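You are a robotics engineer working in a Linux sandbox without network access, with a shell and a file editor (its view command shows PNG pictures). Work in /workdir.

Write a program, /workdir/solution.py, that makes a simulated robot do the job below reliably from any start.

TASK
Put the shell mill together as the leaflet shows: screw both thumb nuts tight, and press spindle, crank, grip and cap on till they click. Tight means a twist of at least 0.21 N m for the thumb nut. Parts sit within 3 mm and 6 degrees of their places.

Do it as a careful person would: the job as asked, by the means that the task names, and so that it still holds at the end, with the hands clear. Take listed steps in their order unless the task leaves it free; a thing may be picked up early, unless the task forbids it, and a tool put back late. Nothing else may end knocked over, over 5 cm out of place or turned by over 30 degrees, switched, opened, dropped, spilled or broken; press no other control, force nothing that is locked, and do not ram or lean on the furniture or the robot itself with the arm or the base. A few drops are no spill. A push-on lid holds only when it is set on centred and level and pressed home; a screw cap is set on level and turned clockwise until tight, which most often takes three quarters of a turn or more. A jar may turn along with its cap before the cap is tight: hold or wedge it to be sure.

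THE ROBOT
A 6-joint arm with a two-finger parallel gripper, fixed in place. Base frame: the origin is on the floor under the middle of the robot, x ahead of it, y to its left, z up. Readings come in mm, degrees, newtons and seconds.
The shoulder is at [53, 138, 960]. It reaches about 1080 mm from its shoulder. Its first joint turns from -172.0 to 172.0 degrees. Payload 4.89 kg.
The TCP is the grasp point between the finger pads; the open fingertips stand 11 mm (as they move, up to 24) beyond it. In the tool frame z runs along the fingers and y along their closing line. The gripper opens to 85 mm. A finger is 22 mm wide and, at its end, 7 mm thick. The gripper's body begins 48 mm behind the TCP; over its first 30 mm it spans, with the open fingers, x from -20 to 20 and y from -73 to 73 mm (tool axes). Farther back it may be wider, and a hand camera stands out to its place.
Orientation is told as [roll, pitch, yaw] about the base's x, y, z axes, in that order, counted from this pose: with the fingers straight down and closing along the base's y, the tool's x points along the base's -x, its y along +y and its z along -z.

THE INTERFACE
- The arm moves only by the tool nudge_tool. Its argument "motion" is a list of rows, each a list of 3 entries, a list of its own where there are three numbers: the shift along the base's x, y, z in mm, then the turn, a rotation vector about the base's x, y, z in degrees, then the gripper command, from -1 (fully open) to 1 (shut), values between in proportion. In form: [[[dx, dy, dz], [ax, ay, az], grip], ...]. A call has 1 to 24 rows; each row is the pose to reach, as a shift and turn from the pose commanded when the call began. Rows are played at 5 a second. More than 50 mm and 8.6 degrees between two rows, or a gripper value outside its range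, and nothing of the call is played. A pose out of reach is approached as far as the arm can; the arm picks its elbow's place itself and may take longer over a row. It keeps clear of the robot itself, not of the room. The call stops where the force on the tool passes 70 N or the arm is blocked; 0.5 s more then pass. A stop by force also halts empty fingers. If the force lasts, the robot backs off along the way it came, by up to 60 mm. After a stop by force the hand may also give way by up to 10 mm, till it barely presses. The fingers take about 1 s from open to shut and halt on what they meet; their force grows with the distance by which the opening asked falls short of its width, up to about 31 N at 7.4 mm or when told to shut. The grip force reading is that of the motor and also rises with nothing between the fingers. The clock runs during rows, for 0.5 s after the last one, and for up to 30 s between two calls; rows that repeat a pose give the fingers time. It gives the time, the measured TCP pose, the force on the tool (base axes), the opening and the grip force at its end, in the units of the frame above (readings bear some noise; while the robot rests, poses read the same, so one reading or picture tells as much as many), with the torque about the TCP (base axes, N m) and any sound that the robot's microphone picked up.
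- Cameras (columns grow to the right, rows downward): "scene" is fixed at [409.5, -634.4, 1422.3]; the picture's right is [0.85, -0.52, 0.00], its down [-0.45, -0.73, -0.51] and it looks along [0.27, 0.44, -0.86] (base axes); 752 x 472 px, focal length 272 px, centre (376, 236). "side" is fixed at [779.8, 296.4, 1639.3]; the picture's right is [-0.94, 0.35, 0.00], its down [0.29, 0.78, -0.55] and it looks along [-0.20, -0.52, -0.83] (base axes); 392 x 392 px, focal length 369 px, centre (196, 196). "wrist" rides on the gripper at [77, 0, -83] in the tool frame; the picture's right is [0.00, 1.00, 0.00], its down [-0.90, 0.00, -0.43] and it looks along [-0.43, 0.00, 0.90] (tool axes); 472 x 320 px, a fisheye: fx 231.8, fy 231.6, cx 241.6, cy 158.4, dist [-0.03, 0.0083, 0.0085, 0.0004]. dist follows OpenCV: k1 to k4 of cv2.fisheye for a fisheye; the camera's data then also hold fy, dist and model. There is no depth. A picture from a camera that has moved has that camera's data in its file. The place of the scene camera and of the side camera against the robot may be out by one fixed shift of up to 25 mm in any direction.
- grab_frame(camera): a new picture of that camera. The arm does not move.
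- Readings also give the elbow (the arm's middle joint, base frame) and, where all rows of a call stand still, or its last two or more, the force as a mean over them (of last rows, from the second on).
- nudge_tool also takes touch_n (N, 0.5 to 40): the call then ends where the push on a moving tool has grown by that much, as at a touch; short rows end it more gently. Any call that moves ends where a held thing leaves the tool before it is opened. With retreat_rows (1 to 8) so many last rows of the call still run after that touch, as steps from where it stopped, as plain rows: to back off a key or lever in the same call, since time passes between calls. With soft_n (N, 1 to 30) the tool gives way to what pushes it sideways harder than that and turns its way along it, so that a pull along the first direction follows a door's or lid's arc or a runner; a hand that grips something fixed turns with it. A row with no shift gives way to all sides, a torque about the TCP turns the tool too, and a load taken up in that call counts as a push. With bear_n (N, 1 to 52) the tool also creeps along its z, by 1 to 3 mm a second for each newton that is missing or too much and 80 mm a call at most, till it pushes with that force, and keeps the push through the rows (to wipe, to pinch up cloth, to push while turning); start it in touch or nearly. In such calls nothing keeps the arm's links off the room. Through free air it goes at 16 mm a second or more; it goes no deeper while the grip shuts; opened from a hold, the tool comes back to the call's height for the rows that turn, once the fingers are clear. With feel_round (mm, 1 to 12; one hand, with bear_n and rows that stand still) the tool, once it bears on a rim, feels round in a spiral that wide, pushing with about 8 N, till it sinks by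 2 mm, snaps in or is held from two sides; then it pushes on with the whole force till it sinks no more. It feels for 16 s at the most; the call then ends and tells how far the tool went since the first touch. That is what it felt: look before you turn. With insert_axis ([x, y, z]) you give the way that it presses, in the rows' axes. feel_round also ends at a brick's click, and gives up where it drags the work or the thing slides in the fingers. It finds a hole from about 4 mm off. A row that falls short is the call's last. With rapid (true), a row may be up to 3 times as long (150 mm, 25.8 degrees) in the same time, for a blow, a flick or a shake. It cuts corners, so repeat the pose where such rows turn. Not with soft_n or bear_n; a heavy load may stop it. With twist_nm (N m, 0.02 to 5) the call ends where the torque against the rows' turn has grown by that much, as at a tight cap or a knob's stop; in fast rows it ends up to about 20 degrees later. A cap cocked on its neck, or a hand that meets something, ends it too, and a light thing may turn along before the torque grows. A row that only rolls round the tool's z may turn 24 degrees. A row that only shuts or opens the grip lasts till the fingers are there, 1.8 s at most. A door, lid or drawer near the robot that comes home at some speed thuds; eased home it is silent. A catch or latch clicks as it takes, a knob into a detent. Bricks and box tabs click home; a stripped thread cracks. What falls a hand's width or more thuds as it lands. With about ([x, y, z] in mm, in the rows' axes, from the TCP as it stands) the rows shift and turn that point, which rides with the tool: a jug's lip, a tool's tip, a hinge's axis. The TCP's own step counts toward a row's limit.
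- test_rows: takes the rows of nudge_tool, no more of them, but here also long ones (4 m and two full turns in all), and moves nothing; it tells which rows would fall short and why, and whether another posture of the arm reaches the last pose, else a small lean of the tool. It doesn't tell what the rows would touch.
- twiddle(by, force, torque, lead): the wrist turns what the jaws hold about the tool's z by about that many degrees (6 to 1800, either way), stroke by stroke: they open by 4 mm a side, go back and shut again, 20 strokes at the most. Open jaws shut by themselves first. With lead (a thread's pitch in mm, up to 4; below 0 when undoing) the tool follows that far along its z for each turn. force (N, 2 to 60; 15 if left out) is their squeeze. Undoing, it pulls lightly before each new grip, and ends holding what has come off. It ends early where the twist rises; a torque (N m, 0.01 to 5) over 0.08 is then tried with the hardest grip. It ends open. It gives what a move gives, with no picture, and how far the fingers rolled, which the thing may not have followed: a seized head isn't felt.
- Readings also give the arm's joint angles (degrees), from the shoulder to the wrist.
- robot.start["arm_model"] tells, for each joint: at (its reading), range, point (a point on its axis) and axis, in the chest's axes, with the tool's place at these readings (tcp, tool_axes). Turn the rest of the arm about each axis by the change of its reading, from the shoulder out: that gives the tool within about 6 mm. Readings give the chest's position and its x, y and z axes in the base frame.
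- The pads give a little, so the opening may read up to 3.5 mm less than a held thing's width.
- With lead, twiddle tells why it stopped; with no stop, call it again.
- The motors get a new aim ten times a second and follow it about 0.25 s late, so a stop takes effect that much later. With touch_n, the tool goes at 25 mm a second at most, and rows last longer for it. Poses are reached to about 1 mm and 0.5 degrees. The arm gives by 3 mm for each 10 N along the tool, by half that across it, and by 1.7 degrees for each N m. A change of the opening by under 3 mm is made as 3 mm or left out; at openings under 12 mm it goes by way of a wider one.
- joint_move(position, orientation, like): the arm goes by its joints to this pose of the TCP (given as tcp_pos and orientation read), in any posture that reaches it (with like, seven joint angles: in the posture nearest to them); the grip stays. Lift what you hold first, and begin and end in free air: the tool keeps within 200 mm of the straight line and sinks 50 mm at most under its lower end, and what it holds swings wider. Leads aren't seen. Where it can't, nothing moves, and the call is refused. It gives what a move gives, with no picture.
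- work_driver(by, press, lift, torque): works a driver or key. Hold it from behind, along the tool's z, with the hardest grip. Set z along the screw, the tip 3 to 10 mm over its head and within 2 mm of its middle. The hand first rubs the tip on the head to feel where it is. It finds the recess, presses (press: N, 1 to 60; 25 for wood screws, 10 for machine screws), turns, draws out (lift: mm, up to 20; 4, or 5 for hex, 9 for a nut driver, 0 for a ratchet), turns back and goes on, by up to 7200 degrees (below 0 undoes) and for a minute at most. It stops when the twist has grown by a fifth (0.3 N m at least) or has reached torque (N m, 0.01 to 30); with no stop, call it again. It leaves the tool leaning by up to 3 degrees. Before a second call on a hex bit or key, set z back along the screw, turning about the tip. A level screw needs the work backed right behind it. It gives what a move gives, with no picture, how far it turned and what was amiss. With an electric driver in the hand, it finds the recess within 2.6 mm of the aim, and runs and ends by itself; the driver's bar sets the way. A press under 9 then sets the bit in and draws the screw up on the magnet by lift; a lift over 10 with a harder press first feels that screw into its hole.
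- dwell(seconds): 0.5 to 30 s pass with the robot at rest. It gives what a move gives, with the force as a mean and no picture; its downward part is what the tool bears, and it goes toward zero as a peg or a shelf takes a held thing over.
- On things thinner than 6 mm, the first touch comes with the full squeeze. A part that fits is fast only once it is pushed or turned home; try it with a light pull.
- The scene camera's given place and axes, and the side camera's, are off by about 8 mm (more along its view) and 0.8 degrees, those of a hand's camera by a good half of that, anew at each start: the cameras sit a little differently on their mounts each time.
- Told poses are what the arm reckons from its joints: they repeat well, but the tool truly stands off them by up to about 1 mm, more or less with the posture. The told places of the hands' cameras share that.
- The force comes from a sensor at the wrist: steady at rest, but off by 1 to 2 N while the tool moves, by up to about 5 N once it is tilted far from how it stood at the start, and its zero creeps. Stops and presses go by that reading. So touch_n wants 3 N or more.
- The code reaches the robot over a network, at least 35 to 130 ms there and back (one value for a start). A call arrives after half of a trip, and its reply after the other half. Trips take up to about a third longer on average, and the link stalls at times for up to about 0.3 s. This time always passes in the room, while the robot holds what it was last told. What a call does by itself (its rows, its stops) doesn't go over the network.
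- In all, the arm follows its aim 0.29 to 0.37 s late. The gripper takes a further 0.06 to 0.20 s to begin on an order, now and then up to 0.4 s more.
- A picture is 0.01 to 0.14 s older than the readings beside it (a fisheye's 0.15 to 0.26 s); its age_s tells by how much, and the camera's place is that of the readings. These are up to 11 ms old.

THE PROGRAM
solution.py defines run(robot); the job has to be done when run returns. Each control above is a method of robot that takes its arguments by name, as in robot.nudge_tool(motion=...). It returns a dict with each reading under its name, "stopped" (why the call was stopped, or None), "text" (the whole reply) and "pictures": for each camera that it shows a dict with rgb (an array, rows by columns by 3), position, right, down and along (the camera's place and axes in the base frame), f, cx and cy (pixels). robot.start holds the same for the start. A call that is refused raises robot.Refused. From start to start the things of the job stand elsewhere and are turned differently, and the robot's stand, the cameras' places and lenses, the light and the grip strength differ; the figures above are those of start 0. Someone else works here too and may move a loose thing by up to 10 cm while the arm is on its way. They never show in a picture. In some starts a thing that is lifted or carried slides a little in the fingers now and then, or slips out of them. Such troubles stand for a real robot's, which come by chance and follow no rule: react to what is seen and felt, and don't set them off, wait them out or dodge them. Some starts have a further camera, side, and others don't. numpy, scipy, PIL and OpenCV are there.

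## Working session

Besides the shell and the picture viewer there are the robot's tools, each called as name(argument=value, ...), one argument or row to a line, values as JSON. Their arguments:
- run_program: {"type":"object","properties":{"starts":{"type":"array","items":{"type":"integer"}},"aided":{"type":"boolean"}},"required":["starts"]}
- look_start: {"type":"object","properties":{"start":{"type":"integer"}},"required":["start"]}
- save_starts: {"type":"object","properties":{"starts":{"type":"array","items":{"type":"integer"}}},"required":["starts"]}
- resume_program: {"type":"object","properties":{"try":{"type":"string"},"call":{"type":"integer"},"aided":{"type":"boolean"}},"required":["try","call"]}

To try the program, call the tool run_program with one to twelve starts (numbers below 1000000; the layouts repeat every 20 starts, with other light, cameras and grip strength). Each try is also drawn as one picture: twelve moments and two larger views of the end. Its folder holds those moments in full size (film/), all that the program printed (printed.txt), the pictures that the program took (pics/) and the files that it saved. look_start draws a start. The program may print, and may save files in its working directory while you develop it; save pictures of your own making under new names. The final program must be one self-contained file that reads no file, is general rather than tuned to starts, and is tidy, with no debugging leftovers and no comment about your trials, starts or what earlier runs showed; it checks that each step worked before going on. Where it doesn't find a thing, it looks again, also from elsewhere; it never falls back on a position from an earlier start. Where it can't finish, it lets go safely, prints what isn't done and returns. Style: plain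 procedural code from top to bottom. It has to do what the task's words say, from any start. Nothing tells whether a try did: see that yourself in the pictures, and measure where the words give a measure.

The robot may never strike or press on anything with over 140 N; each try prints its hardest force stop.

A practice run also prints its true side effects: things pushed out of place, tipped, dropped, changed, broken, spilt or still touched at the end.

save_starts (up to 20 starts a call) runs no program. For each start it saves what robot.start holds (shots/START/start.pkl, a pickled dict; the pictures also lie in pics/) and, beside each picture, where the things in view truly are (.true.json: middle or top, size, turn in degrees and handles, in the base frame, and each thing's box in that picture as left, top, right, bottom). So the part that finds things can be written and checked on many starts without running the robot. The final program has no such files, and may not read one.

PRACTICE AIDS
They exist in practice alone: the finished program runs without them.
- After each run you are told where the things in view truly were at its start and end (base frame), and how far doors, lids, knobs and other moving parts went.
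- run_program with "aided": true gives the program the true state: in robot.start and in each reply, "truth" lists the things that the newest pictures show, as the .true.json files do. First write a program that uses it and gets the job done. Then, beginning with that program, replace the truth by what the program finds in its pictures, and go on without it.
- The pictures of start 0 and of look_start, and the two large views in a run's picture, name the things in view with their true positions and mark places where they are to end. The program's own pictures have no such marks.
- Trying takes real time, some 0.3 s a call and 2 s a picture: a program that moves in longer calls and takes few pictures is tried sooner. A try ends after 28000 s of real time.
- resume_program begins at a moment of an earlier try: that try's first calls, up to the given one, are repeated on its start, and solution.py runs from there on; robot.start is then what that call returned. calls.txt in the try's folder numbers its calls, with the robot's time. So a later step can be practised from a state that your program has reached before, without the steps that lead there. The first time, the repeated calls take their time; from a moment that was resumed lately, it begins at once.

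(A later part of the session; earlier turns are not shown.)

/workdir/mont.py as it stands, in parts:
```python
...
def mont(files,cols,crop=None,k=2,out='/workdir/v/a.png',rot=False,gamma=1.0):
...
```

run_program(
  starts=[120,121,122,123,124,125,126,127,128,129,130,131],
  aided=false,
)

```text
start 120: the program ran to its end; ended at 1557 s after 570 calls; force stops 0; side effects: none; picture: runs/035_start120/film.png
truly, at the start (base frame, mm): mill drawer middle [698.0, 65.0, 775.0], turned -24.0 degrees; coil spring middle [531.0, -45.0, 756.0], turned -64.0 degrees; cone burr middle [493.0, -138.0, 764.0], turned 164.0 degrees; ring burr middle [891.0, -71.0, 751.0], turned 67.0 degrees; red hopper middle [460.0, -382.0, 773.0], turned -135.0 degrees; bridge bar middle [210.0, -409.0, 752.0], turned -62.0 degrees; blue spacer middle [355.0, -536.0, 762.0], turned 47.0 degrees; mill spindle middle [679.0, -184.0, 821.0], turned -135.0 degrees; thumb nut middle [432.0, -459.0, 757.0], turned -161.0 degrees; thumb nut middle [259.0, -284.0, 757.0], turned -122.0 degrees; crank arm middle [345.0, -265.0, 761.0], turned -87.0 degrees; crank grip middle [305.0, -397.0, 764.0], turned -146.0 degrees; spindle cap middle [818.0, -12.0, 749.0], turned 119.0 degrees
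truly, at the end (base frame, mm): mill drawer middle [535.0, -237.0, 785.0], turned -135.0 degrees; coil spring middle [552.0, -254.0, 833.0], turned -89.0 degrees; cone burr middle [552.0, -254.0, 853.0], turned 156.0 degrees; ring burr middle [552.0, -255.0, 851.0], turned -112.0 degrees; red hopper middle [552.0, -255.0, 877.0], turned 146.0 degrees; bridge bar middle [552.0, -255.0, 905.0], turned -135.0 degrees; blue spacer middle [552.0, -255.0, 922.0], turned 79.0 degrees; mill spindle middle [552.0, -255.0, 886.0], turned -155.0 degrees; thumb nut middle [588.0, -218.0, 917.0], turned 140.0 degrees; thumb nut middle [515.0, -292.0, 917.0], turned -70.0 degrees; crank arm middle [519.0, -287.0, 949.0], turned -135.0 degrees; crank grip middle [486.0, -320.0, 966.0], turned -43.0 degrees; spindle cap middle [551.0, -255.0, 956.0], turned 30.0 degrees; mill box middle [552.0, -255.0, 839.0], turned -135.0 degrees; white board middle [516.0, -219.0, 759.0], turned -135.0 degrees; shell mill leaflet middle [754.0, -458.0, 873.0], turned -142.0 degrees
The mill is put together.

start 121: the program ran to its end; ended at 1387 s after 516 calls; force stops 0; side effects: none; picture: runs/035_start121/film.png
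truly, at the start (base frame, mm): mill drawer middle [661.0, -111.0, 772.0], turned -23.0 degrees; coil spring middle [378.0, -187.0, 756.0], turned 75.0 degrees; cone burr middle [438.0, -174.0, 764.0], turned -63.0 degrees; ring burr middle [496.0, -55.0, 761.0], turned -95.0 degrees; red hopper middle [298.0, -576.0, 773.0], turned 70.0 degrees; bridge bar middle [240.0, -474.0, 755.0], turned -135.0 degrees; blue spacer middle [158.0, -661.0, 749.0], turned 132.0 degrees; mill spindle middle [537.0, -325.0, 821.0], turned -135.0 degrees; thumb nut middle [144.0, -634.0, 747.0], turned 51.0 degrees; thumb nut middle [188.0, -557.0, 757.0], turned -152.0 degrees; crank arm middle [156.0, -373.0, 756.0], turned -86.0 degrees; crank grip middle [110.0, -568.0, 764.0], turned 140.0 degrees; spindle cap middle [360.0, -282.0, 758.0], turned 74.0 degrees; mill box middle [410.0, -396.0, 839.0], turned -135.0 degrees; white board middle [375.0, -361.0, 759.0], turned -135.0 degrees; shell mill leaflet middle [607.0, -591.0, 873.0], turned -138.0 degrees
truly, at the end (base frame, mm): mill drawer middle [394.0, -378.0, 785.0], turned -135.0 degrees; cone burr middle [410.0, -396.0, 853.0], turned -68.0 degrees; ring burr middle [410.0, -396.0, 851.0], turned -123.0 degrees; red hopper middle [410.0, -396.0, 877.0], turned 14.0 degrees; bridge bar middle [410.0, -396.0, 905.0], turned 45.0 degrees; blue spacer middle [410.0, -396.0, 922.0], turned -124.0 degrees; mill spindle middle [410.0, -396.0, 886.0], turned -134.0 degrees; thumb nut middle [373.0, -433.0, 917.0], turned 134.0 degrees; thumb nut middle [447.0, -359.0, 917.0], turned 174.0 degrees; crank arm middle [378.0, -428.0, 949.0], turned -135.0 degrees; crank grip middle [345.0, -461.0, 966.0], turned 108.0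 degrees; spindle cap middle [410.0, -396.0, 955.0], turned 101.0 degrees; mill box middle [410.0, -396.0, 839.0], turned -135.0 degrees; white board middle [375.0, -361.0, 759.0], turned -135.0 degrees; shell mill leaflet middle [607.0, -591.0, 873.0], turned -138.0 degrees
The mill is put together.

start 122: the program ran to its end; ended at 1389 s after 506 calls; force stops 0; side effects: none; picture: runs/035_start122/film.png
truly, at the start (base frame, mm): mill drawer middle [699.0, -251.0, 775.0], turned -136.0 degrees; coil spring middle [801.0, -396.0, 746.0], turned -24.0 degrees; cone burr middle [532.0, -253.0, 764.0], turned 67.0 degrees; ring burr middle [441.0, -321.0, 761.0], turned 127.0 degrees; red hopper middle [443.0, -680.0, 773.0], turned 35.0 degrees; bridge bar middle [245.0, -708.0, 755.0], turned 128.0 degrees; blue spacer middle [341.0, -642.0, 762.0], turned -58.0 degrees; mill spindle middle [643.0, -431.0, 821.0], turned -135.0 degrees; thumb nut middle [388.0, -612.0, 757.0], turned 100.0 degrees; thumb nut middle [318.0, -782.0, 757.0], turned -59.0 degrees; crank arm middle [287.0, -494.0, 761.0], turned -100.0 degrees; crank grip middle [178.0, -590.0, 764.0], turned -13.0 degrees; spindle cap middle [842.0, -274.0, 749.0], turned -41.0 degrees; mill box middle [516.0, -502.0, 839.0], turned -135.0 degrees; white board middle [481.0, -467.0, 759.0], turned -135.0 degrees
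truly, at the end (base frame, mm): mill drawer middle [499.0, -485.0, 785.0], turned -135.0 degrees; cone burr middle [516.0, -502.0, 853.0], turned 66.0 degrees; ring burr middle [516.0, -501.0, 851.0], turned 135.0 degrees; red hopper middle [516.0, -501.0, 877.0], turned 34.0 degrees; bridge bar middle [516.0, -502.0, 905.0], turned -135.0 degrees; blue spacer middle [516.0, -502.0, 922.0], turned -32.0 degrees; mill spindle middle [516.0, -502.0, 886.0], turned -134.0 degrees; thumb nut middle [479.0, -539.0, 917.0], turned 138.0 degrees; thumb nut middle [553.0, -465.0, 917.0], turned -74.0 degrees; crank arm middle [484.0, -534.0, 949.0], turned -135.0 degrees; crank grip middle [451.0, -567.0, 966.0], turned 11.0 degrees; spindle cap middle [516.0, -502.0, 955.0], turned -60.0 degrees; mill box middle [516.0, -502.0, 839.0], turned -135.0 degrees; shell mill leaflet middle [720.0, -672.0, 873.0], turned -138.0 degrees; white board middle [481.0, -467.0, 759.0], turned -135.0 degrees
The mill is put together.

start 123: the program ran to its end; ended at 1528 s after 546 calls; force stops 0; side effects: none; picture: runs/035_start123/film.png
truly, at the start (base frame, mm): mill drawer middle [685.0, -13.0, 772.0], turned -143.0 degrees; coil spring middle [334.0, -187.0, 746.0], turned -45.0 degrees; cone burr middle [799.0, -157.0, 754.0], turned 163.0 degrees; ring burr middle [675.0, -187.0, 761.0], turned -135.0 degrees; red hopper middle [335.0, -488.0, 773.0], turned 35.0 degrees; bridge bar middle [311.0, -403.0, 755.0], turned -135.0 degrees; blue spacer middle [156.0, -530.0, 749.0], turned 132.0 degrees; mill spindle middle [608.0, -255.0, 821.0], turned -135.0 degrees; thumb nut middle [210.0, -555.0, 747.0], turned 62.0 degrees; thumb nut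 middle [233.0, -295.0, 753.0], turned -124.0 degrees; crank arm middle [235.0, -389.0, 761.0], turned -139.0 degrees; crank grip middle [155.0, -432.0, 764.0], turned -39.0 degrees; spindle cap middle [462.0, -180.0, 758.0], turned -50.0 degrees; mill box middle [481.0, -325.0, 839.0], turned -135.0 degrees; white board middle [445.0, -290.0, 759.0], turned -135.0 degrees
truly, at the end (base frame, mm): mill drawer middle [464.0, -309.0, 785.0], turned -135.0 degrees; coil spring middle [480.0, -326.0, 833.0], turned -45.0 degrees; cone burr middle [481.0, -325.0, 853.0], turned 139.0 degrees; ring burr middle [481.0, -325.0, 851.0], turned 168.0 degrees; red hopper middle [482.0, -324.0, 877.0], turned -28.0 degrees; bridge bar middle [482.0, -326.0, 905.0], turned -135.0 degrees; blue spacer middle [482.0, -326.0, 922.0], turned -23.0 degrees; mill spindle middle [481.0, -325.0, 886.0], turned -135.0 degrees; thumb nut middle [518.0, -289.0, 917.0], turned 100.0 degrees; thumb nut middle [444.0, -362.0, 917.0], turned -122.0 degrees; crank arm middle [449.0, -358.0, 949.0], turned -135.0 degrees; crank grip middle [416.0, -390.0, 966.0], turned -63.0 degrees; spindle cap middle [481.0, -325.0, 955.0], turned -60.0 degrees; mill box middle [481.0, -325.0, 839.0], turned -135.0 degrees; white board middle [446.0, -290.0, 759.0], turned -135.0 degrees; shell mill leaflet middle [683.0, -510.0, 873.0], turned -142.0 degrees
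The mill is put together.

start 124: the program ran to its end; ended at 1396 s after 486 calls; force stops 0; side effects: none; picture: runs/035_start124/film.png
truly, at the start (base frame, mm): mill drawer middle [757.0, 69.0, 772.0], turned 94.0 degrees; coil spring middle [482.0, -165.0, 756.0], turned 30.0 degrees; cone burr middle [434.0, -89.0, 760.0], turned 4.0 degrees; ring burr middle [879.0, -60.0, 751.0], turned -128.0 degrees; red hopper middle [478.0, -397.0, 773.0], turned -158.0 degrees; bridge bar middle [382.0, -332.0, 755.0], turned -135.0 degrees; blue spacer middle [419.0, -460.0, 762.0], turned 1.0 degrees; mill spindle middle [679.0, -184.0, 821.0], turned -135.0 degrees; thumb nut middle [328.0, -501.0, 757.0], turned 158.0 degrees; thumb nut middle [278.0, -459.0, 757.0], turned -4.0 degrees; crank arm middle [350.0, -259.0, 761.0], turned 79.0 degrees; crank grip middle [195.0, -350.0, 763.0], turned -161.0 degrees; spindle cap middle [842.0, -22.0, 749.0], turned -33.0 degrees; mill box middle [552.0, -255.0, 839.0], turned -135.0 degrees; white board middle [516.0, -219.0, 759.0], turned -135.0 degrees
truly, at the end (base frame, mm): mill drawer middle [534.0, -238.0, 785.0], turned -135.0 degrees; coil spring middle [552.0, -254.0, 833.0], turned 35.0 degrees; cone burr middle [551.0, -254.0, 853.0], turned -24.0 degrees; ring burr middle [552.0, -254.0, 851.0], turned 100.0 degrees; red hopper middle [553.0, -254.0, 877.0], turned 122.0 degrees; bridge bar middle [553.0, -255.0, 905.0], turned 45.0 degrees; blue spacer middle [551.0, -255.0, 922.0], turned 23.0 degrees; mill spindle middle [551.0, -255.0, 886.0], turned -148.0 degrees; thumb nut middle [514.0, -291.0, 917.0], turned -155.0 degrees; thumb nut middle [588.0, -218.0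, 917.0], turned -22.0 degrees; crank arm middle [519.0, -286.0, 949.0], turned -136.0 degrees; crank grip middle [486.0, -319.0, 966.0], turned 146.0 degrees; spindle cap middle [552.0, -255.0, 956.0], turned -103.0 degrees; mill box middle [551.0, -255.0, 839.0], turned -135.0 degrees; white board middle [516.0, -219.0, 759.0], turned -135.0 degrees; shell mill leaflet middle [781.0, -389.0, 873.0], turned -136.0 degrees
The mill is put together.

start 125: the program ran to its end; ended at 1315 s after 464 calls; force stops 0; side effects: none; picture: runs/035_start125/film.png
truly, at the start (base frame, mm): mill drawer middle [674.0, -18.0, 773.0], turned 125.0 degrees; coil spring middle [431.0, -94.0, 746.0], turned -147.0 degrees; cone burr middle [399.0, -199.0, 764.0], turned -74.0 degrees; ring burr middle [807.0, -122.0, 751.0], turned -8.0 degrees; red hopper middle [272.0, -596.0, 773.0], turned -24.0 degrees; bridge bar middle [315.0, -385.0, 755.0], turned 40.0 degrees; blue spacer middle [228.0, -415.0, 762.0], turned -33.0 degrees; mill spindle middle [608.0, -255.0, 821.0], turned -135.0 degrees; thumb nut middle [190.0, -526.0, 752.0], turned -39.0 degrees; thumb nut middle [238.0, -496.0, 757.0], turned -18.0 degrees; crank arm middle [272.0, -343.0, 765.0], turned -135.0 degrees; crank grip middle [108.0, -420.0, 760.0], turned 143.0 degrees; spindle cap middle [752.0, -180.0, 758.0], turned 126.0 degrees
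truly, at the end (base frame, mm): mill drawer middle [464.0, -309.0, 785.0], turned -135.0 degrees; coil spring middle [480.0, -326.0, 833.0], turned -147.0 degrees; cone burr middle [481.0, -325.0, 853.0], turned -67.0 degrees; ring burr middle [481.0, -325.0, 851.0], turned -124.0 degrees; red hopper middle [482.0, -325.0, 877.0], turned -78.0 degrees; bridge bar middle [481.0, -326.0, 905.0], turned -135.0 degrees; blue spacer middle [481.0, -325.0, 922.0], turned 8.0 degrees; mill spindle middle [481.0, -325.0, 886.0], turned -149.0 degrees; thumb nut middle [444.0, -362.0, 917.0], turned 71.0 degrees; thumb nut middle [518.0, -289.0, 917.0], turned -39.0 degrees; crank arm middle [449.0, -358.0, 949.0], turned -135.0 degrees; crank grip middle [416.0, -391.0, 966.0], turned -68.0 degrees; spindle cap middle [481.0, -325.0, 955.0], turned 102.0 degrees; mill box middle [481.0, -325.0, 839.0], turned -135.0 degrees; white board middle [445.0, -290.0, 759.0], turned -135.0 degrees; shell mill leaflet middle [673.0, -519.0, 873.0], turned -128.0 degrees
The mill is put together.

start 126: the program ran to its end; ended at 1317 s after 472 calls; force stops 0; side effects: none; picture: runs/035_start126/film.png
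truly, at the start (base frame, mm): mill drawer middle [699.0, -105.0, 775.0], turned -135.0 degrees; coil spring middle [564.0, -146.0, 756.0], turned 100.0 degrees; cone burr middle [491.0, -233.0, 764.0], turned 63.0 degrees; ring burr middle [763.0, -23.0, 756.0], turned -49.0 degrees; red hopper middle [467.0, -513.0, 773.0], turned -150.0 degrees; bridge bar middle [384.0, -473.0, 755.0], turned 48.0 degrees; blue spacer middle [303.0, -535.0, 762.0], turned -37.0 degrees; mill spindle middle [714.0, -290.0, 821.0], turned -135.0 degrees; thumb nut middle [397.0, -576.0, 757.0], turned -26.0 degrees; thumb nut middle [342.0, -435.0, 757.0], turned 32.0 degrees; crank arm middle [312.0, -359.0, 756.0], turned -153.0 degrees; crank grip middle [416.0, -634.0, 764.0], turned -150.0 degrees; spindle cap middle [883.0, -146.0, 749.0], turned -141.0 degrees; mill box middle [587.0, -361.0, 839.0], turned -135.0 degrees; white board middle [552.0, -325.0, 759.0], turned -135.0 degrees
truly, at the end (base frame, mm): mill drawer middle [569.0, -344.0, 785.0], turned -135.0 degrees; coil spring middle [587.0, -360.0, 833.0], turned 108.0 degrees; cone burr middle [587.0, -361.0, 853.0], turned 113.0 degrees; ring burr middle [588.0, -361.0, 851.0], turned 38.0 degrees; red hopper middle [588.0, -361.0, 877.0], turned 145.0 degrees; bridge bar middle [588.0, -361.0, 905.0], turned 45.0 degrees; blue spacer middle [587.0, -360.0, 922.0], turned -4.0 degrees; mill spindle middle [587.0, -361.0, 886.0], turned -143.0 degrees; thumb nut middle [550.0, -397.0, 917.0], turned 8.0 degrees; thumb nut middle [624.0, -324.0, 917.0], turned -4.0 degrees; crank arm middle [555.0, -393.0, 949.0], turned -135.0 degrees; crank grip middle [522.0, -426.0, 966.0], turned 162.0 degrees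; spindle cap middle [587.0, -360.0, 956.0], turned -64.0 degrees; mill box middle [587.0, -361.0, 839.0], turned -135.0 degrees; white board middle [552.0, -325.0, 759.0], turned -135.0 degrees; shell mill leaflet middle [764.0, -576.0, 873.0], turned -126.0 degrees
The mill is put together.

start 127: the program ran to its end; ended at 1436 s after 515 calls; force stops 0; side effects: none; picture: runs/035_start127/film.png
truly, at the start (base frame, mm): mill drawer middle [671.0, -39.0, 775.0], turned -19.0 degrees; cone burr middle [756.0, -173.0, 764.0], turned -56.0 degrees; ring burr middle [513.0, -131.0, 761.0], turned 132.0 degrees; red hopper middle [424.0, -488.0, 773.0], turned -135.0 degrees; bridge bar middle [321.0, -658.0, 751.0], turned -40.0 degrees; blue spacer middle [242.0, -479.0, 762.0], turned -115.0 degrees; mill spindle middle [643.0, -290.0, 821.0], turned -135.0 degrees; thumb nut middle [368.0, -574.0, 757.0], turned -5.0 degrees; thumb nut middle [344.0, -519.0, 757.0], turned 117.0 degrees; crank arm middle [310.0, -405.0, 761.0], turned 30.0 degrees; crank grip middle [146.0, -455.0, 760.0], turned 99.0 degrees; spindle cap middle [727.0, -205.0, 758.0], turned 40.0 degrees
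truly, at the end (base frame, mm): mill drawer middle [499.0, -344.0, 785.0], turned -135.0 degrees; cone burr middle [516.0, -361.0, 853.0], turned -7.0 degrees; ring burr middle [516.0, -361.0, 851.0], turned 125.0 degrees; red hopper middle [517.0, -361.0, 877.0], turned 152.0 degrees; bridge bar middle [516.0, -361.0, 905.0], turned -135.0 degrees; blue spacer middle [516.0, -361.0, 922.0], turned -69.0 degrees; mill spindle middle [516.0, -361.0, 886.0], turned -139.0 degrees; thumb nut middle [553.0, -324.0, 917.0], turned -41.0 degrees; thumb nut middle [479.0, -397.0, 917.0], turned 160.0 degrees; crank arm middle [483.0, -393.0, 949.0], turned -136.0 degrees; crank grip middle [450.0, -425.0, 966.0], turned 125.0 degrees; spindle cap middle [516.0, -361.0, 955.0], turned 27.0 degrees; mill box middle [516.0, -361.0, 839.0], turned -135.0 degrees; white board middle [481.0, -325.0, 759.0], turned -135.0 degrees; shell mill leaflet middle [776.0, -471.0, 873.0], turned -130.0 degrees
The mill is put together.

start 128: the program ran to its end; ended at 1543 s after 551 calls; force stops 0; side effects: none; picture: runs/035_start128/film.png
truly, at the start (base frame, mm): mill drawer middle [617.0, -88.0, 775.0], turned 57.0 degrees; coil spring middle [719.0, -331.0, 746.0], turned 46.0 degrees; cone burr middle [824.0, -229.0, 754.0], turned 3.0 degrees; ring burr middle [423.0, -257.0, 761.0], turned 152.0 degrees; red hopper middle [365.0, -600.0, 773.0], turned 134.0 degrees; bridge bar middle [338.0, -477.0, 755.0], turned 45.0 degrees; blue spacer middle [271.0, -689.0, 752.0], turned 67.0 degrees; mill spindle middle [608.0, -325.0, 821.0], turned -135.0 degrees; thumb nut middle [281.0, -445.0, 757.0], turned 61.0 degrees; thumb nut middle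 [224.0, -562.0, 757.0], turned -158.0 degrees; crank arm middle [193.0, -396.0, 756.0], turned -104.0 degrees; crank grip middle [287.0, -631.0, 764.0], turned -70.0 degrees; spindle cap middle [780.0, -151.0, 749.0], turned -70.0 degrees; mill box middle [481.0, -396.0, 839.0], turned -135.0 degrees; white board middle [445.0, -361.0, 759.0], turned -135.0 degrees
truly, at the end (base frame, mm): mill drawer middle [465.0, -378.0, 785.0], turned -135.0 degrees; coil spring middle [481.0, -397.0, 833.0], turned 100.0 degrees; cone burr middle [480.0, -396.0, 853.0], turned 67.0 degrees; ring burr middle [482.0, -396.0, 851.0], turned 159.0 degrees; red hopper middle [481.0, -395.0, 877.0], turned 86.0 degrees; bridge bar middle [481.0, -396.0, 905.0], turned 45.0 degrees; blue spacer middle [481.0, -396.0, 922.0], turned 160.0 degrees; mill spindle middle [481.0, -396.0, 886.0], turned -145.0 degrees; thumb nut middle [444.0, -433.0, 917.0], turned 101.0 degrees; thumb nut middle [518.0, -359.0, 917.0], turned -177.0 degrees; crank arm middle [449.0, -428.0, 949.0], turned -135.0 degrees; crank grip middle [416.0, -461.0, 966.0], turned -38.0 degrees; spindle cap middle [481.0, -396.0, 955.0], turned -72.0 degrees; mill box middle [481.0, -396.0, 839.0], turned -135.0 degrees; white board middle [446.0, -361.0, 759.0], turned -135.0 degrees; shell mill leaflet middle [645.0, -649.0, 873.0], turned -144.0 degrees
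The mill is put together.

start 129: the program ran to its end; ended at 936 s after 373 calls; force stops 0; side effects: none; picture: runs/035_start129/film.png
truly, at the start (base frame, mm): mill drawer middle [629.0, -35.0, 775.0], turned -135.0 degrees; coil spring middle [633.0, -372.0, 746.0], turned -39.0 degrees; cone burr middle [444.0, -106.0, 764.0], turned 78.0 degrees; ring burr middle [787.0, -139.0, 761.0], turned 4.0 degrees; red hopper middle [404.0, -460.0, 773.0], turned -119.0 degrees; bridge bar middle [346.0, -355.0, 755.0], turned -135.0 degrees; blue spacer middle [158.0, -448.0, 749.0], turned -53.0 degrees; mill spindle middle [643.0, -219.0, 821.0], turned -135.0 degrees; thumb nut middle [212.0, -342.0, 757.0], turned 171.0 degrees; thumb nut middle [299.0, -575.0, 747.0], turned 134.0 degrees; crank arm middle [307.0, -308.0, 765.0], turned -135.0 degrees; crank grip middle [232.0, -390.0, 764.0], turned 126.0 degrees; spindle cap middle [503.0, -53.0, 758.0], turned -94.0 degrees; mill box middle [516.0, -290.0, 839.0], turned -135.0 degrees; white board middle [481.0, -255.0, 759.0], turned -135.0 degrees
truly, at the end (base frame, mm): mill drawer middle [499.0, -273.0, 785.0], turned -135.0 degrees; coil spring middle [516.0, -290.0, 833.0], turned -77.0 degrees; cone burr middle [516.0, -289.0, 853.0], turned 68.0 degrees; ring burr middle [599.0, -240.0, 767.0], turned -81.0 degrees; red hopper middle [404.0, -460.0, 773.0], turned -119.0 degrees; bridge bar middle [347.0, -355.0, 755.0], turned -135.0 degrees; blue spacer middle [158.0, -448.0, 749.0], turned -53.0 degrees; mill spindle middle [516.0, -290.0, 886.0], turned -147.0 degrees; thumb nut middle [212.0, -342.0, 757.0], turned 171.0 degrees; thumb nut middle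 [299.0, -575.0, 747.0], turned 134.0 degrees; crank arm middle [307.0, -308.0, 765.0], turned -135.0 degrees; crank grip middle [237.0, -386.0, 764.0], turned 60.0 degrees; spindle cap middle [503.0, -53.0, 758.0], turned -94.0 degrees; mill box middle [516.0, -290.0, 839.0], turned -135.0 degrees; white board middle [481.0, -255.0, 759.0], turned -135.0 degrees; shell mill leaflet middle [702.0, -536.0, 873.0], turned -140.0 degrees
Gave up: the ring is not where it was seen. Not done: ring, hopper, bar, left nut, right nut, spacer, crank, grip, cap.

start 130: the program ran to its end; ended at 1345 s after 491 calls; force stops 0; side effects: none; picture: runs/035_start130/film.png
truly, at the start (base frame, mm): mill drawer middle [837.0, -254.0, 770.0], turned -106.0 degrees; coil spring middle [593.0, -215.0, 756.0], turned -12.0 degrees; cone burr middle [692.0, -293.0, 764.0], turned 114.0 degrees; ring burr middle [645.0, -170.0, 761.0], turned -22.0 degrees; red hopper middle [445.0, -668.0, 773.0], turned -94.0 degrees; bridge bar middle [282.0, -619.0, 755.0], turned -161.0 degrees; blue spacer middle [135.0, -637.0, 749.0], turned -42.0 degrees; mill spindle middle [643.0, -431.0, 821.0], turned -135.0 degrees; thumb nut middle [355.0, -764.0, 757.0], turned -33.0 degrees; thumb nut middle [301.0, -721.0, 757.0], turned 142.0 degrees; crank arm middle [253.0, -504.0, 758.0], turned -92.0 degrees; crank grip middle [381.0, -567.0, 764.0], turned -4.0 degrees; spindle cap middle [461.0, -346.0, 758.0], turned 164.0 degrees
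truly, at the end (base frame, mm): mill drawer middle [499.0, -486.0, 785.0], turned -135.0 degrees; coil spring middle [517.0, -502.0, 833.0], turned -32.0 degrees; cone burr middle [516.0, -502.0, 853.0], turned 145.0 degrees; ring burr middle [516.0, -503.0, 851.0], turned -36.0 degrees; red hopper middle [517.0, -502.0, 877.0], turned -102.0 degrees; bridge bar middle [517.0, -503.0, 905.0], turned -135.0 degrees; blue spacer middle [516.0, -502.0, 922.0], turned 158.0 degrees; mill spindle middle [516.0, -502.0, 886.0], turned -138.0 degrees; thumb nut middle [480.0, -539.0, 917.0], turned 16.0 degrees; thumb nut middle [553.0, -465.0, 917.0], turned 125.0 degrees; crank arm middle [484.0, -534.0, 949.0], turned -135.0 degrees; crank grip middle [451.0, -567.0, 966.0], turned 93.0 degrees; spindle cap middle [516.0, -502.0, 955.0], turned -173.0 degrees; mill box middle [516.0, -502.0, 839.0], turned -135.0 degrees; shell mill leaflet middle [697.0, -668.0, 873.0], turned -134.0 degrees; white board middle [481.0, -467.0, 759.0], turned -135.0 degrees
The mill is put together.

start 131: the program ran to its end; ended at 1384 s after 508 calls; force stops 0; side effects: none; picture: runs/035_start131/film.png
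truly, at the start (base frame, mm): mill drawer middle [596.0, -10.0, 774.0], turned -68.0 degrees; coil spring middle [450.0, -120.0, 756.0], turned -174.0 degrees; cone burr middle [376.0, -199.0, 764.0], turned 142.0 degrees; ring burr middle [680.0, -194.0, 761.0], turned -42.0 degrees; red hopper middle [306.0, -525.0, 773.0], turned 47.0 degrees; bridge bar middle [276.0, -438.0, 755.0], turned -135.0 degrees; blue spacer middle [196.0, -364.0, 762.0], turned -60.0 degrees; mill spindle middle [573.0, -290.0, 821.0], turned -135.0 degrees; thumb nut middle [163.0, -536.0, 757.0], turned -45.0 degrees; thumb nut middle [241.0, -564.0, 757.0], turned -123.0 degrees; crank arm middle [236.0, -379.0, 765.0], turned -135.0 degrees; crank grip middle [84.0, -467.0, 764.0], turned 49.0 degrees; spindle cap middle [742.0, -144.0, 749.0], turned 2.0 degrees
truly, at the end (base frame, mm): mill drawer middle [429.0, -344.0, 785.0], turned -135.0 degrees; cone burr middle [445.0, -361.0, 853.0], turned 112.0 degrees; ring burr middle [445.0, -360.0, 851.0], turned -101.0 degrees; red hopper middle [446.0, -361.0, 877.0], turned -18.0 degrees; bridge bar middle [446.0, -361.0, 905.0], turned 45.0 degrees; blue spacer middle [446.0, -361.0, 922.0], turned -13.0 degrees; mill spindle middle [445.0, -361.0, 886.0], turned -140.0 degrees; thumb nut middle [409.0, -398.0, 917.0], turned 45.0 degrees; thumb nut middle [482.0, -324.0, 917.0], turned -163.0 degrees; crank arm middle [413.0, -393.0, 949.0], turned -135.0 degrees; crank grip middle [380.0, -426.0, 966.0], turned 112.0 degrees; spindle cap middle [445.0, -361.0, 955.0], turned -91.0 degrees; mill box middle [445.0, -361.0, 839.0], turned -135.0 degrees; white board middle [410.0, -325.0, 759.0], turned -135.0 degrees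; shell mill leaflet middle [615.0, -611.0, 873.0], turned -128.0 degrees
The mill is put together.
```

View /workdir/runs/035_start129/film.png

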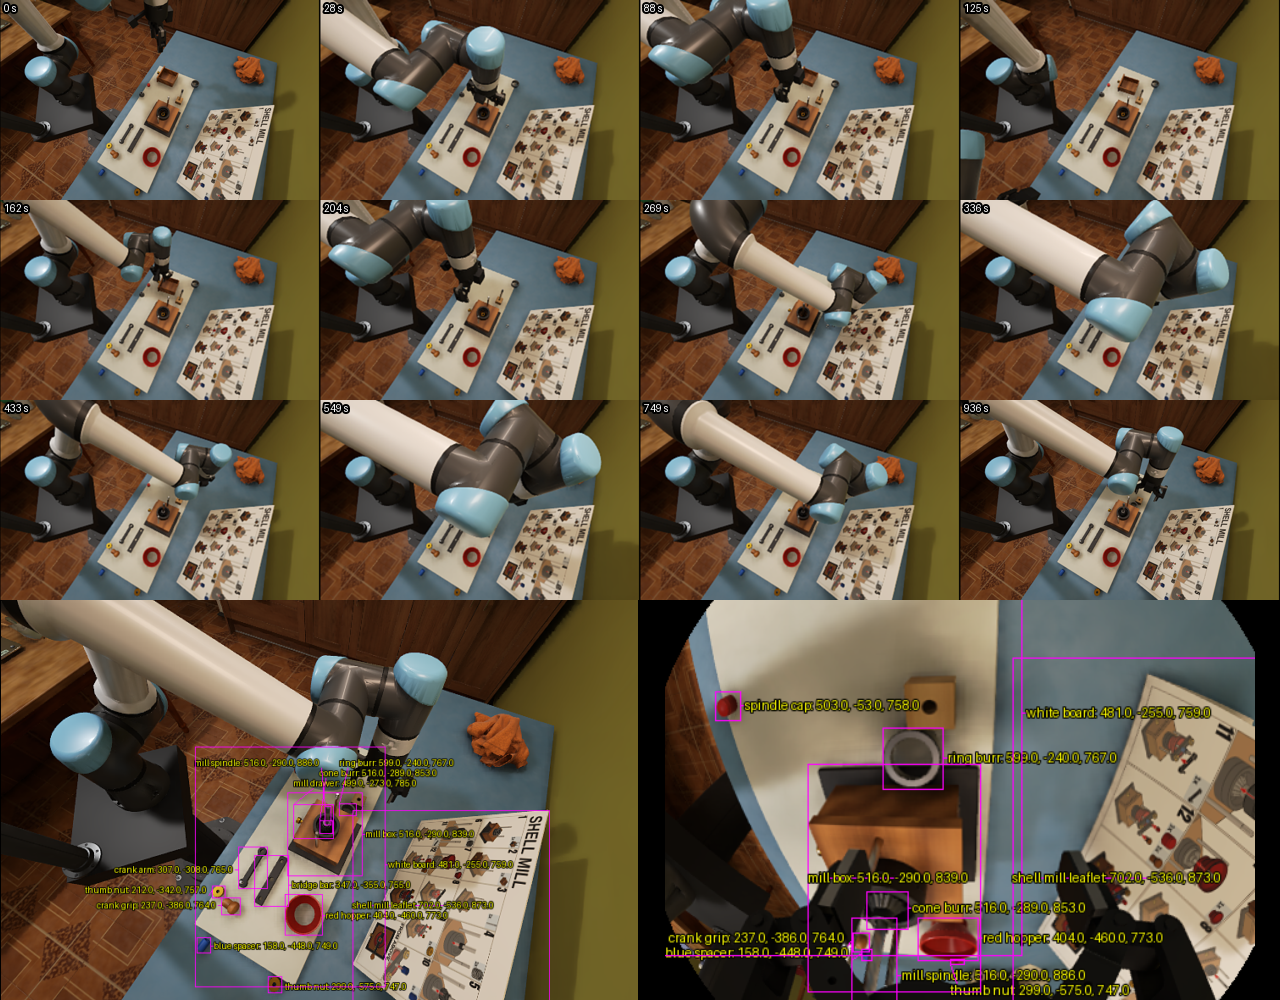

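```bash
cd /workdir; ls runs/035_start129 | head; ls runs/035_start129/pics | wc -l; cat replay.py; cat dev.py main_dev.py; head -5 runs/035_start129/calls.txt | cut -c1-300
```

```text
calls.txt
film
film.png
pics
printed.txt
solution.py
316
import pickle,sys,glob,time,json,os
exec(''.join(open(f).read() for f in sorted(glob.glob('/workdir/src/*.py'))))
exec(open('/workdir/dev.py').read())
VERB=[0]
def say(*a):
    if VERB[0]: print('   #',*a)
def draw_all(*a): return ''
def keep_views(*a): return ''
def getview(f,width=85):
    p=json.load(open(f[:-4]+'.json')); p['rgb']=cv2.imread(f)[:,:,::-1].copy()
    v=make_view(p); v.hand=[*gripper(width, 1.0), block((-22, 22), (-75, 75), (-70, -44))]; v.screens=[(mesh(*v.hand), v.tool)]; return v
def load_run(d,tag='drawer'):
    vars(W).update(pickle.load(open(f'{d}/state_{tag}.pkl','rb'))); W.troubles=[]; W.robot=SimpleNamespace(truth=[],n=0)
    return sorted(glob.glob(d+'/pics/*_wrist.png'))


# ---------------------------------------------------------------- DEV
import pickle, os, time, traceback
np.set_printoptions(precision=2, suppress=True, linewidth=200)
NAMES = {'mill drawer': 'drawer', 'coil spring': 'spring', 'cone burr': 'cone', 'ring burr': 'ring', 'red hopper': 'hopper', 'bridge bar': 'bar', 'blue spacer': 'spacer', 'mill spindle': 'spindle', 'thumb nut': 'nut', 'crank arm': 'crank', 'crank grip': 'grip', 'spindle cap': 'cap'}
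class Proxy:
    def __init__(s, robot): s.r = robot; s.start = robot.start; s.Refused = robot.Refused; s.n = 0; s.spent = {}; s.t0 = time.time(); s.truth = robot.start.get('truth', []); s.log = open('log.txt', 'w')
    def __getattr__(s, name):
        f = getattr(s.r, name)
        def call(**k):
            t0 = time.time(); r = f(**k); s.n += 1; s.spent[name] = s.spent.get(name, 0) + time.time() - t0
            if 'truth' in r: s.truth = r['truth']
            if 'tcp_pos' in r:
                known = ('time', 'tcp_pos', 'orientation', 'contact_force', 'torque', 'width', 'grasp_force', 'joint angles', 'elbow', 'joints allow', 'chest', 'mean force', 'truth', 'stops so far')
                extra = [l for l in r['text'].split('\n') if not l.startswith(known)]
                p = apply(inv(W.site), np.array(r['tcp_pos']) + W.bias) if hasattr(W, 'site') else r['tcp_pos']
                F = np.array(r['contact_force']) @ W.site[:3, :3] if hasattr(W, 'site') else 0
                print(s.n, name, len(k.get('motion', [])), {a: b for a, b in k.items() if a != 'motion'}, 't', r['time'], 'p', np.round(p, 1), 'F', np.round(F, 1), 'T', r['torque'], 'w', r['width'], r['grasp_force'], ' | '.join(extra), file=s.log, flush=True)
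            else: print(s.n, name, k if name != 'test_rows' else r['text'], file=s.log, flush=True)
            return r
        return call
def say(*a):
    print('   #', *a, file=W.robot.log, flush=True)
def desc(pose, frame=None):
    T = inv(W.site if frame is None else frame) @ pose
    return f'{np.round(T[:3, 3], 1)} ax {np.round(np.degrees(np.arcsin(np.clip(T[:2, 2], -1, 1))), 1)} tilt {tilt(T):.1f} yaw {heading(T[:3, 0]):.1f}'
def true_pose(kind=None):
    return [(NAMES[t['name']], np.round(apply(inv(W.site), t['centre']), 1).tolist(), t['tilt'], t['yaw']) for t in W.robot.truth if t['name'] in NAMES and kind in (None, NAMES[t['name']])]
def keep(tag):
    pickle.dump({k: v for k, v in vars(W).items() if k not in ('robot', 'before', 'troubles')}, open(f'state_{tag}.pkl', 'wb')); say('KEEP', tag, 'sim', W.reply['time'], 'real', round(time.time() - W.robot.t0), {k: round(v) for k, v in W.robot.spent.items()}, 'cpu', round(time.process_time())); return ''
def restore(robot, run, tag, n):
    import glob
    vars(W).update(pickle.load(open(glob.glob(f"/workdir/runs/{run:03d}_*/state_{tag}.pkl" if isinstance(run, int) else f"/workdir/runs/{run}/state_{tag}.pkl")[0], 'rb'))); W.robot = Proxy(robot); W.robot.n = n; W.troubles = []
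def draw(name, view, items, size=400):
    P = [project(view, outline(s, T, view)[0]) for s, T in items]
    uv = project(view, apply(items[0][1], items[0][0].corners)); c = (uv.max(0) + uv.min(0)) / 2; k = size / ((uv.max(0) - uv.min(0)).max() + 30)
    A = np.array([[-k, 0, size / 2 + k * c[0]], [0, -k, size / 2 + k * c[1]]])
    im = cv2.warpAffine((255 * (view.image / 255) ** .65).astype(np.uint8), A, (size, size), flags=cv2.INTER_CUBIC)[:, :, ::-1].copy()
    for uv, col in zip(P, ((0, 255, 0), (255, 255, 0), (255, 0, 255))):
        for p in uv @ A[:, :2].T + A[:, 2]: cv2.circle(im, (int(p[0] * 8), int(p[1] * 8)), 8, col, -1, cv2.LINE_AA, 3)
    if name: cv2.imwrite(f'd{W.robot.n:03d}_{name}.png', im)
    return im

def miss(kind, pose):
    ts = [t for t in getattr(W.robot, 'truth', []) if NAMES.get(t['name']) == kind]
    if not ts: return ''
    m = apply(pose, SHAPES[kind].middle); t = min(ts, key=lambda t: norm(m - t['centre']))
    return f"TRUTH-off {np.round((t['centre'] - m) @ W.site[:3, :3], 1)} tilt {t['tilt']}"
def draw_all(name, views, pose):
    shape = SHAPES[name.split('_')[-1]]
    cv2.imwrite(f'd{W.robot.n:03d}_{name}.jpg', np.hstack([draw(None, v, [(shape, pose)], 220) for v in views[-2:]])); return ''
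def in_hand_report(view, pose, share):
    k = W.held.kind; now = inv(view.tool) @ pose; draw_all('hand_' + k, [view], pose)
    return np.round(apply(now - W.in_hand, SHAPES[k].middle), 1), np.round(rotvec(now @ inv(W.in_hand)), 1), round(share, 2), miss(k, view.tool @ W.in_hand)
def keep_views(tag, part, views):
    if tag == 'ex' and not W.fallen: return ''
    slim = lambda vs: [(v.lens, v.hand) for v in vs]
    pickle.dump(dict(W={k: v for k, v in vars(W).items() if k not in ('robot', 'before', 'reply', 'troubles')}, part=part, before=slim(W.before), views=slim(views), truth=W.robot.truth), open(f'k{W.robot.n:03d}_{tag}_{part.kind}.pkl', 'wb')); return ''
_run = run
def run(robot): _run(Proxy(robot))
1 4.7 s nudge_tool
2 4.9 s grab_frame
3 7.8 s nudge_tool
4 8.0 s grab_frame
5 13.7 s nudge_tool
```

```bash
cd /workdir && cat mont.py; ls runs/035_start129/pics | grep wrist.png | tr '\n' ' '; awk '{printf "%s:%s:%s ", $1,$2,substr($4,1,1)}' runs/035_start129/calls.txt | cut -c1500-5000
```

```text
import cv2,numpy as np,sys
def mont(files,cols,crop=None,k=2,out='/workdir/v/a.png',rot=False,gamma=1.0):
    t=[]
    for f in files:
        im=cv2.imread(f) if isinstance(f,str) else f
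        if crop: im=im[crop[1]:crop[3],crop[0]:crop[2]]
        im=cv2.resize(im,None,fx=k,fy=k,interpolation=cv2.INTER_CUBIC)
        if gamma!=1: im=(255*(im/255.)**gamma).astype(np.uint8)
        if rot: im=im[::-1,::-1].copy()
        if isinstance(f,str): cv2.putText(im,f.split('/')[-1][:-4],(3,14),0,.5,(0,255,255),1)
        t.append(im)
    while len(t)%cols: t.append(t[0]*0)
    cv2.imwrite(out,np.vstack([np.hstack(t[i:i+cols]) for i in range(0,len(t),cols)]))
000_wrist.png 002_wrist.png 005_wrist.png 008_wrist.png 010_wrist.png 013_wrist.png 015_wrist.png 018_wrist.png 020_wrist.png 023_wrist.png 025_wrist.png 028_wrist.png 030_wrist.png 033_wrist.png 035_wrist.png 038_wrist.png 041_wrist.png 043_wrist.png 046_wrist.png 048_wrist.png 051_wrist.png 053_wrist.png 056_wrist.png 058_wrist.png 061_wrist.png 063_wrist.png 065_wrist.png 068_wrist.png 070_wrist.png 072_wrist.png 075_wrist.png 078_wrist.png 080_wrist.png 082_wrist.png 087_wrist.png 091_wrist.png 105_wrist.png 108_wrist.png 110_wrist.png 112_wrist.png 115_wrist.png 117_wrist.png 121_wrist.png 125_wrist.png 136_wrist.png 139_wrist.png 141_wrist.png 143_wrist.png 145_wrist.png 148_wrist.png 152_wrist.png 155_wrist.png 166_wrist.png 168_wrist.png 170_wrist.png 172_wrist.png 175_wrist.png 177_wrist.png 181_wrist.png 185_wrist.png 195_wrist.png 197_wrist.png 199_wrist.png 201_wrist.png 203_wrist.png 206_wrist.png 210_wrist.png 215_wrist.png 217_wrist.png 220_wrist.png 222_wrist.png 224_wrist.png 226_wrist.png 228_wrist.png 230_wrist.png 232_wrist.png 235_wrist.png 237_wrist.png 239_wrist.png 241_wrist.png 245_wrist.png 251_wrist.png 253_wrist.png 255_wrist.png 257_wrist.png 261_wrist.png 263_wrist.png 265_wrist.png 267_wrist.png 269_wrist.png 271_wrist.png 273_wrist.png 277_wrist.png 279_wrist.png 281_wrist.png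 283_wrist.png 285_wrist.png 288_wrist.png 290_wrist.png 292_wrist.png 294_wrist.png 296_wrist.png 298_wrist.png 300_wrist.png 303_wrist.png 305_wrist.png 307_wrist.png 309_wrist.png 311_wrist.png 314_wrist.png 316_wrist.png 318_wrist.png 320_wrist.png 322_wrist.png 324_wrist.png 328_wrist.png 330_wrist.png 332_wrist.png 334_wrist.png 336_wrist.png 338_wrist.png 340_wrist.png 344_wrist.png 346_wrist.png 349_wrist.png 351_wrist.png 354_wrist.png 356_wrist.png 359_wrist.png 361_wrist.png 363_wrist.png 365_wrist.png 367_wrist.png 369_wrist.png 371_wrist.png 373_wrist.png 375_wrist.png 378_wrist.png 380_wrist.png 382_wrist.png 384_wrist.png 386_wrist.png 388_wrist.png 390_wrist.png 392_wrist.png 395_wrist.png 397_wrist.png 399_wrist.png 401_wrist.png 403_wrist.png 406_wrist.png 409_wrist.png 412_wrist.png 414_wrist.png 416_wrist.png 418_wrist.png 04.9:g 139:307.9:n 140:308.0:g 141:310.9:n 142:311.1:g 143:314.6:n 144:314.8:g 145:318.2:n 146:318.4:g 147:323.6:n 148:323.7:g 149:326.2:n 150:327.8:n 151:329.8:n 152:330.0:g 153:332.4:n 154:335.9:n 155:336.1:g 156:338.4:n 157:341.4:n 158:347.1:n 159:348.4:n 160:351.1:n 161:352.9:n 162:355.1:n 163:359.7:n 164:359.9:g 165:362.4:n 166:362.5:g 167:365.5:n 168:365.6:g 169:369.7:n 170:369.9:g 171:373.1:n 172:373.2:g 173:378.9:n 174:379.1:g 175:381.5:n 176:383.2:n 177:385.0:n 178:385.1:g 179:387.6:n 180:389.4:n 181:390.8:n 182:394.4:n 183:394.5:g 184:397.4:n 185:397.6:g 186:405.6:n 187:405.8:g 188:408.5:n 189:408.7:g 190:411.4:n 191:411.5:g 192:414.2:n 193:414.4:g 194:417.1:n 195:417.2:g 196:420.0:n 197:420.1:g 198:422.9:n 199:423.1:g 200:433.1:n 201:433.3:g 202:436.6:n 203:436.7:g 204:441.8:n 205:442.0:g 206:448.2:n 207:448.4:g 208:450.8:n 209:452.4:n 210:454.2:n 211:454.4:g 212:456.9:n 213:459.8:n 214:461.2:n 215:464.5:n 216:464.6:g 217:467.5:n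 218:467.7:g 219:472.7:n 220:472.9:g 221:478.3:n 222:478.4:g 223:486.4:n 224:488.6:n 225:488.8:g 226:491.5:n 227:491.7:g 228:494.4:n 229:494.6:g 230:497.4:n 231:497.6:g 232:500.4:n 233:500.6:g 234:503.3:n 235:503.5:g 236:506.2:n 237:506.4:g 238:519.4:n 239:521.2:n 240:521.3:g 241:523.4:n 242:523.5:g 243:528.6:n 244:528.8:g 245:535.9:n 246:536.1:g 247:545.8:n 248:545.9:g 249:548.8:n 250:549.0:g 251:554.8:n 252:555.0:g 253:559.6:n 254:559.8:g 255:566.7:n 256:566.8:g 257:569.5:n 258:569.7:g 259:572.4:n 260:572.5:g 261:575.3:n 262:575.4:g 263:578.2:n 264:578.3:g 265:581.0:n 266:581.2:g 267:583.9:n 268:584.1:g 269:603.7:n 270:603.8:g 271:607.1:n 272:607.3:g 273:611.8:n 274:612.0:g 275:619.1:n 276:619.2:g 277:627.0:n 278:627.1:g 279:630.0:n 280:630.2:g 281:636.7:n 282:636.9:g 283:642.7:n 284:642.9:g 285:651.8:n 286:654.0:n 287:654.1:g 288:656.9:n 289:657.1:g 290:659.8:n 291:660.0:g 292:662.7:n 293:662.9:g 294:665.6:n 295:665.8:g 296:668.5:n 297:668.7:g 298:671.4:n 299:671.6:g 300:707.3:n 301:709.0:n 302:709.2:g 303:713.2:n 304:713.4:g 305:721.3:n 306:723.3:n 307:723.4:g 308:728.5:n 309:728.6:g 310:737.5:n 311:739.5:n 312:739.6:g 313:742.5:n 314:742.7:g 315:749.5:n 316:749.6:g 317:754.8:n 318:755.0:g 319:762.4:n 320:762.6:g 321:765.3:n 322:765.5:g 323:768.2:n 324:768.3:g 325:771.0:n 326:771.2:g 327:773.9:n 328:774.1:g 329:776.8:n 330:777.0:g 331:779.7:n 332:779.9:g 333:812.5:n 334:812.6:g 335:815.8:n 336:816.0:g 337:822.1:n 338:822.2:g 339:830.7:n 340:830.9:g 341:837.8:n 342:837.9:g 343:840.9:n 344:841.0:g 345:846.7:n 346:846.9:g 347:851.1:n 348:851.3:g 349:860.0:n 350:860.1:g 351:862.9:n 352:863.0:g 353:865.7:n 354:865.8:g 355:868.5:n 356:868.6:g 357:871.4:n 358:871.5:g 359:874.2:n 360:875.8:n 361:876.0:g 362:878.7:n 363:880.3:n 364:880.5:g 365:909.1:n 366:909.2:g 367:914.8:n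 368:915.0:g 369:921.2:n 370:921.4:g 371:928.8:n 372:929.0:g 373:936.2:n 
```

```bash
cd /workdir && python3 -c "
from mont import *
d='runs/035_start129/pics/'
mont([d+'%03d_wrist.png'%i for i in (201,203,206,210,215,217,220,222,235,237,239,241,245,251,253,255)],4,k=0.85,gamma=.8)
mont([d+'%03d_wrist.png'%i for i in (277,279,281,283,285,288,290,292,314,316,318,320,322,324,416,418)],4,k=0.85,gamma=.8,out='v/b.png')
"
```

```text
(no output)
```

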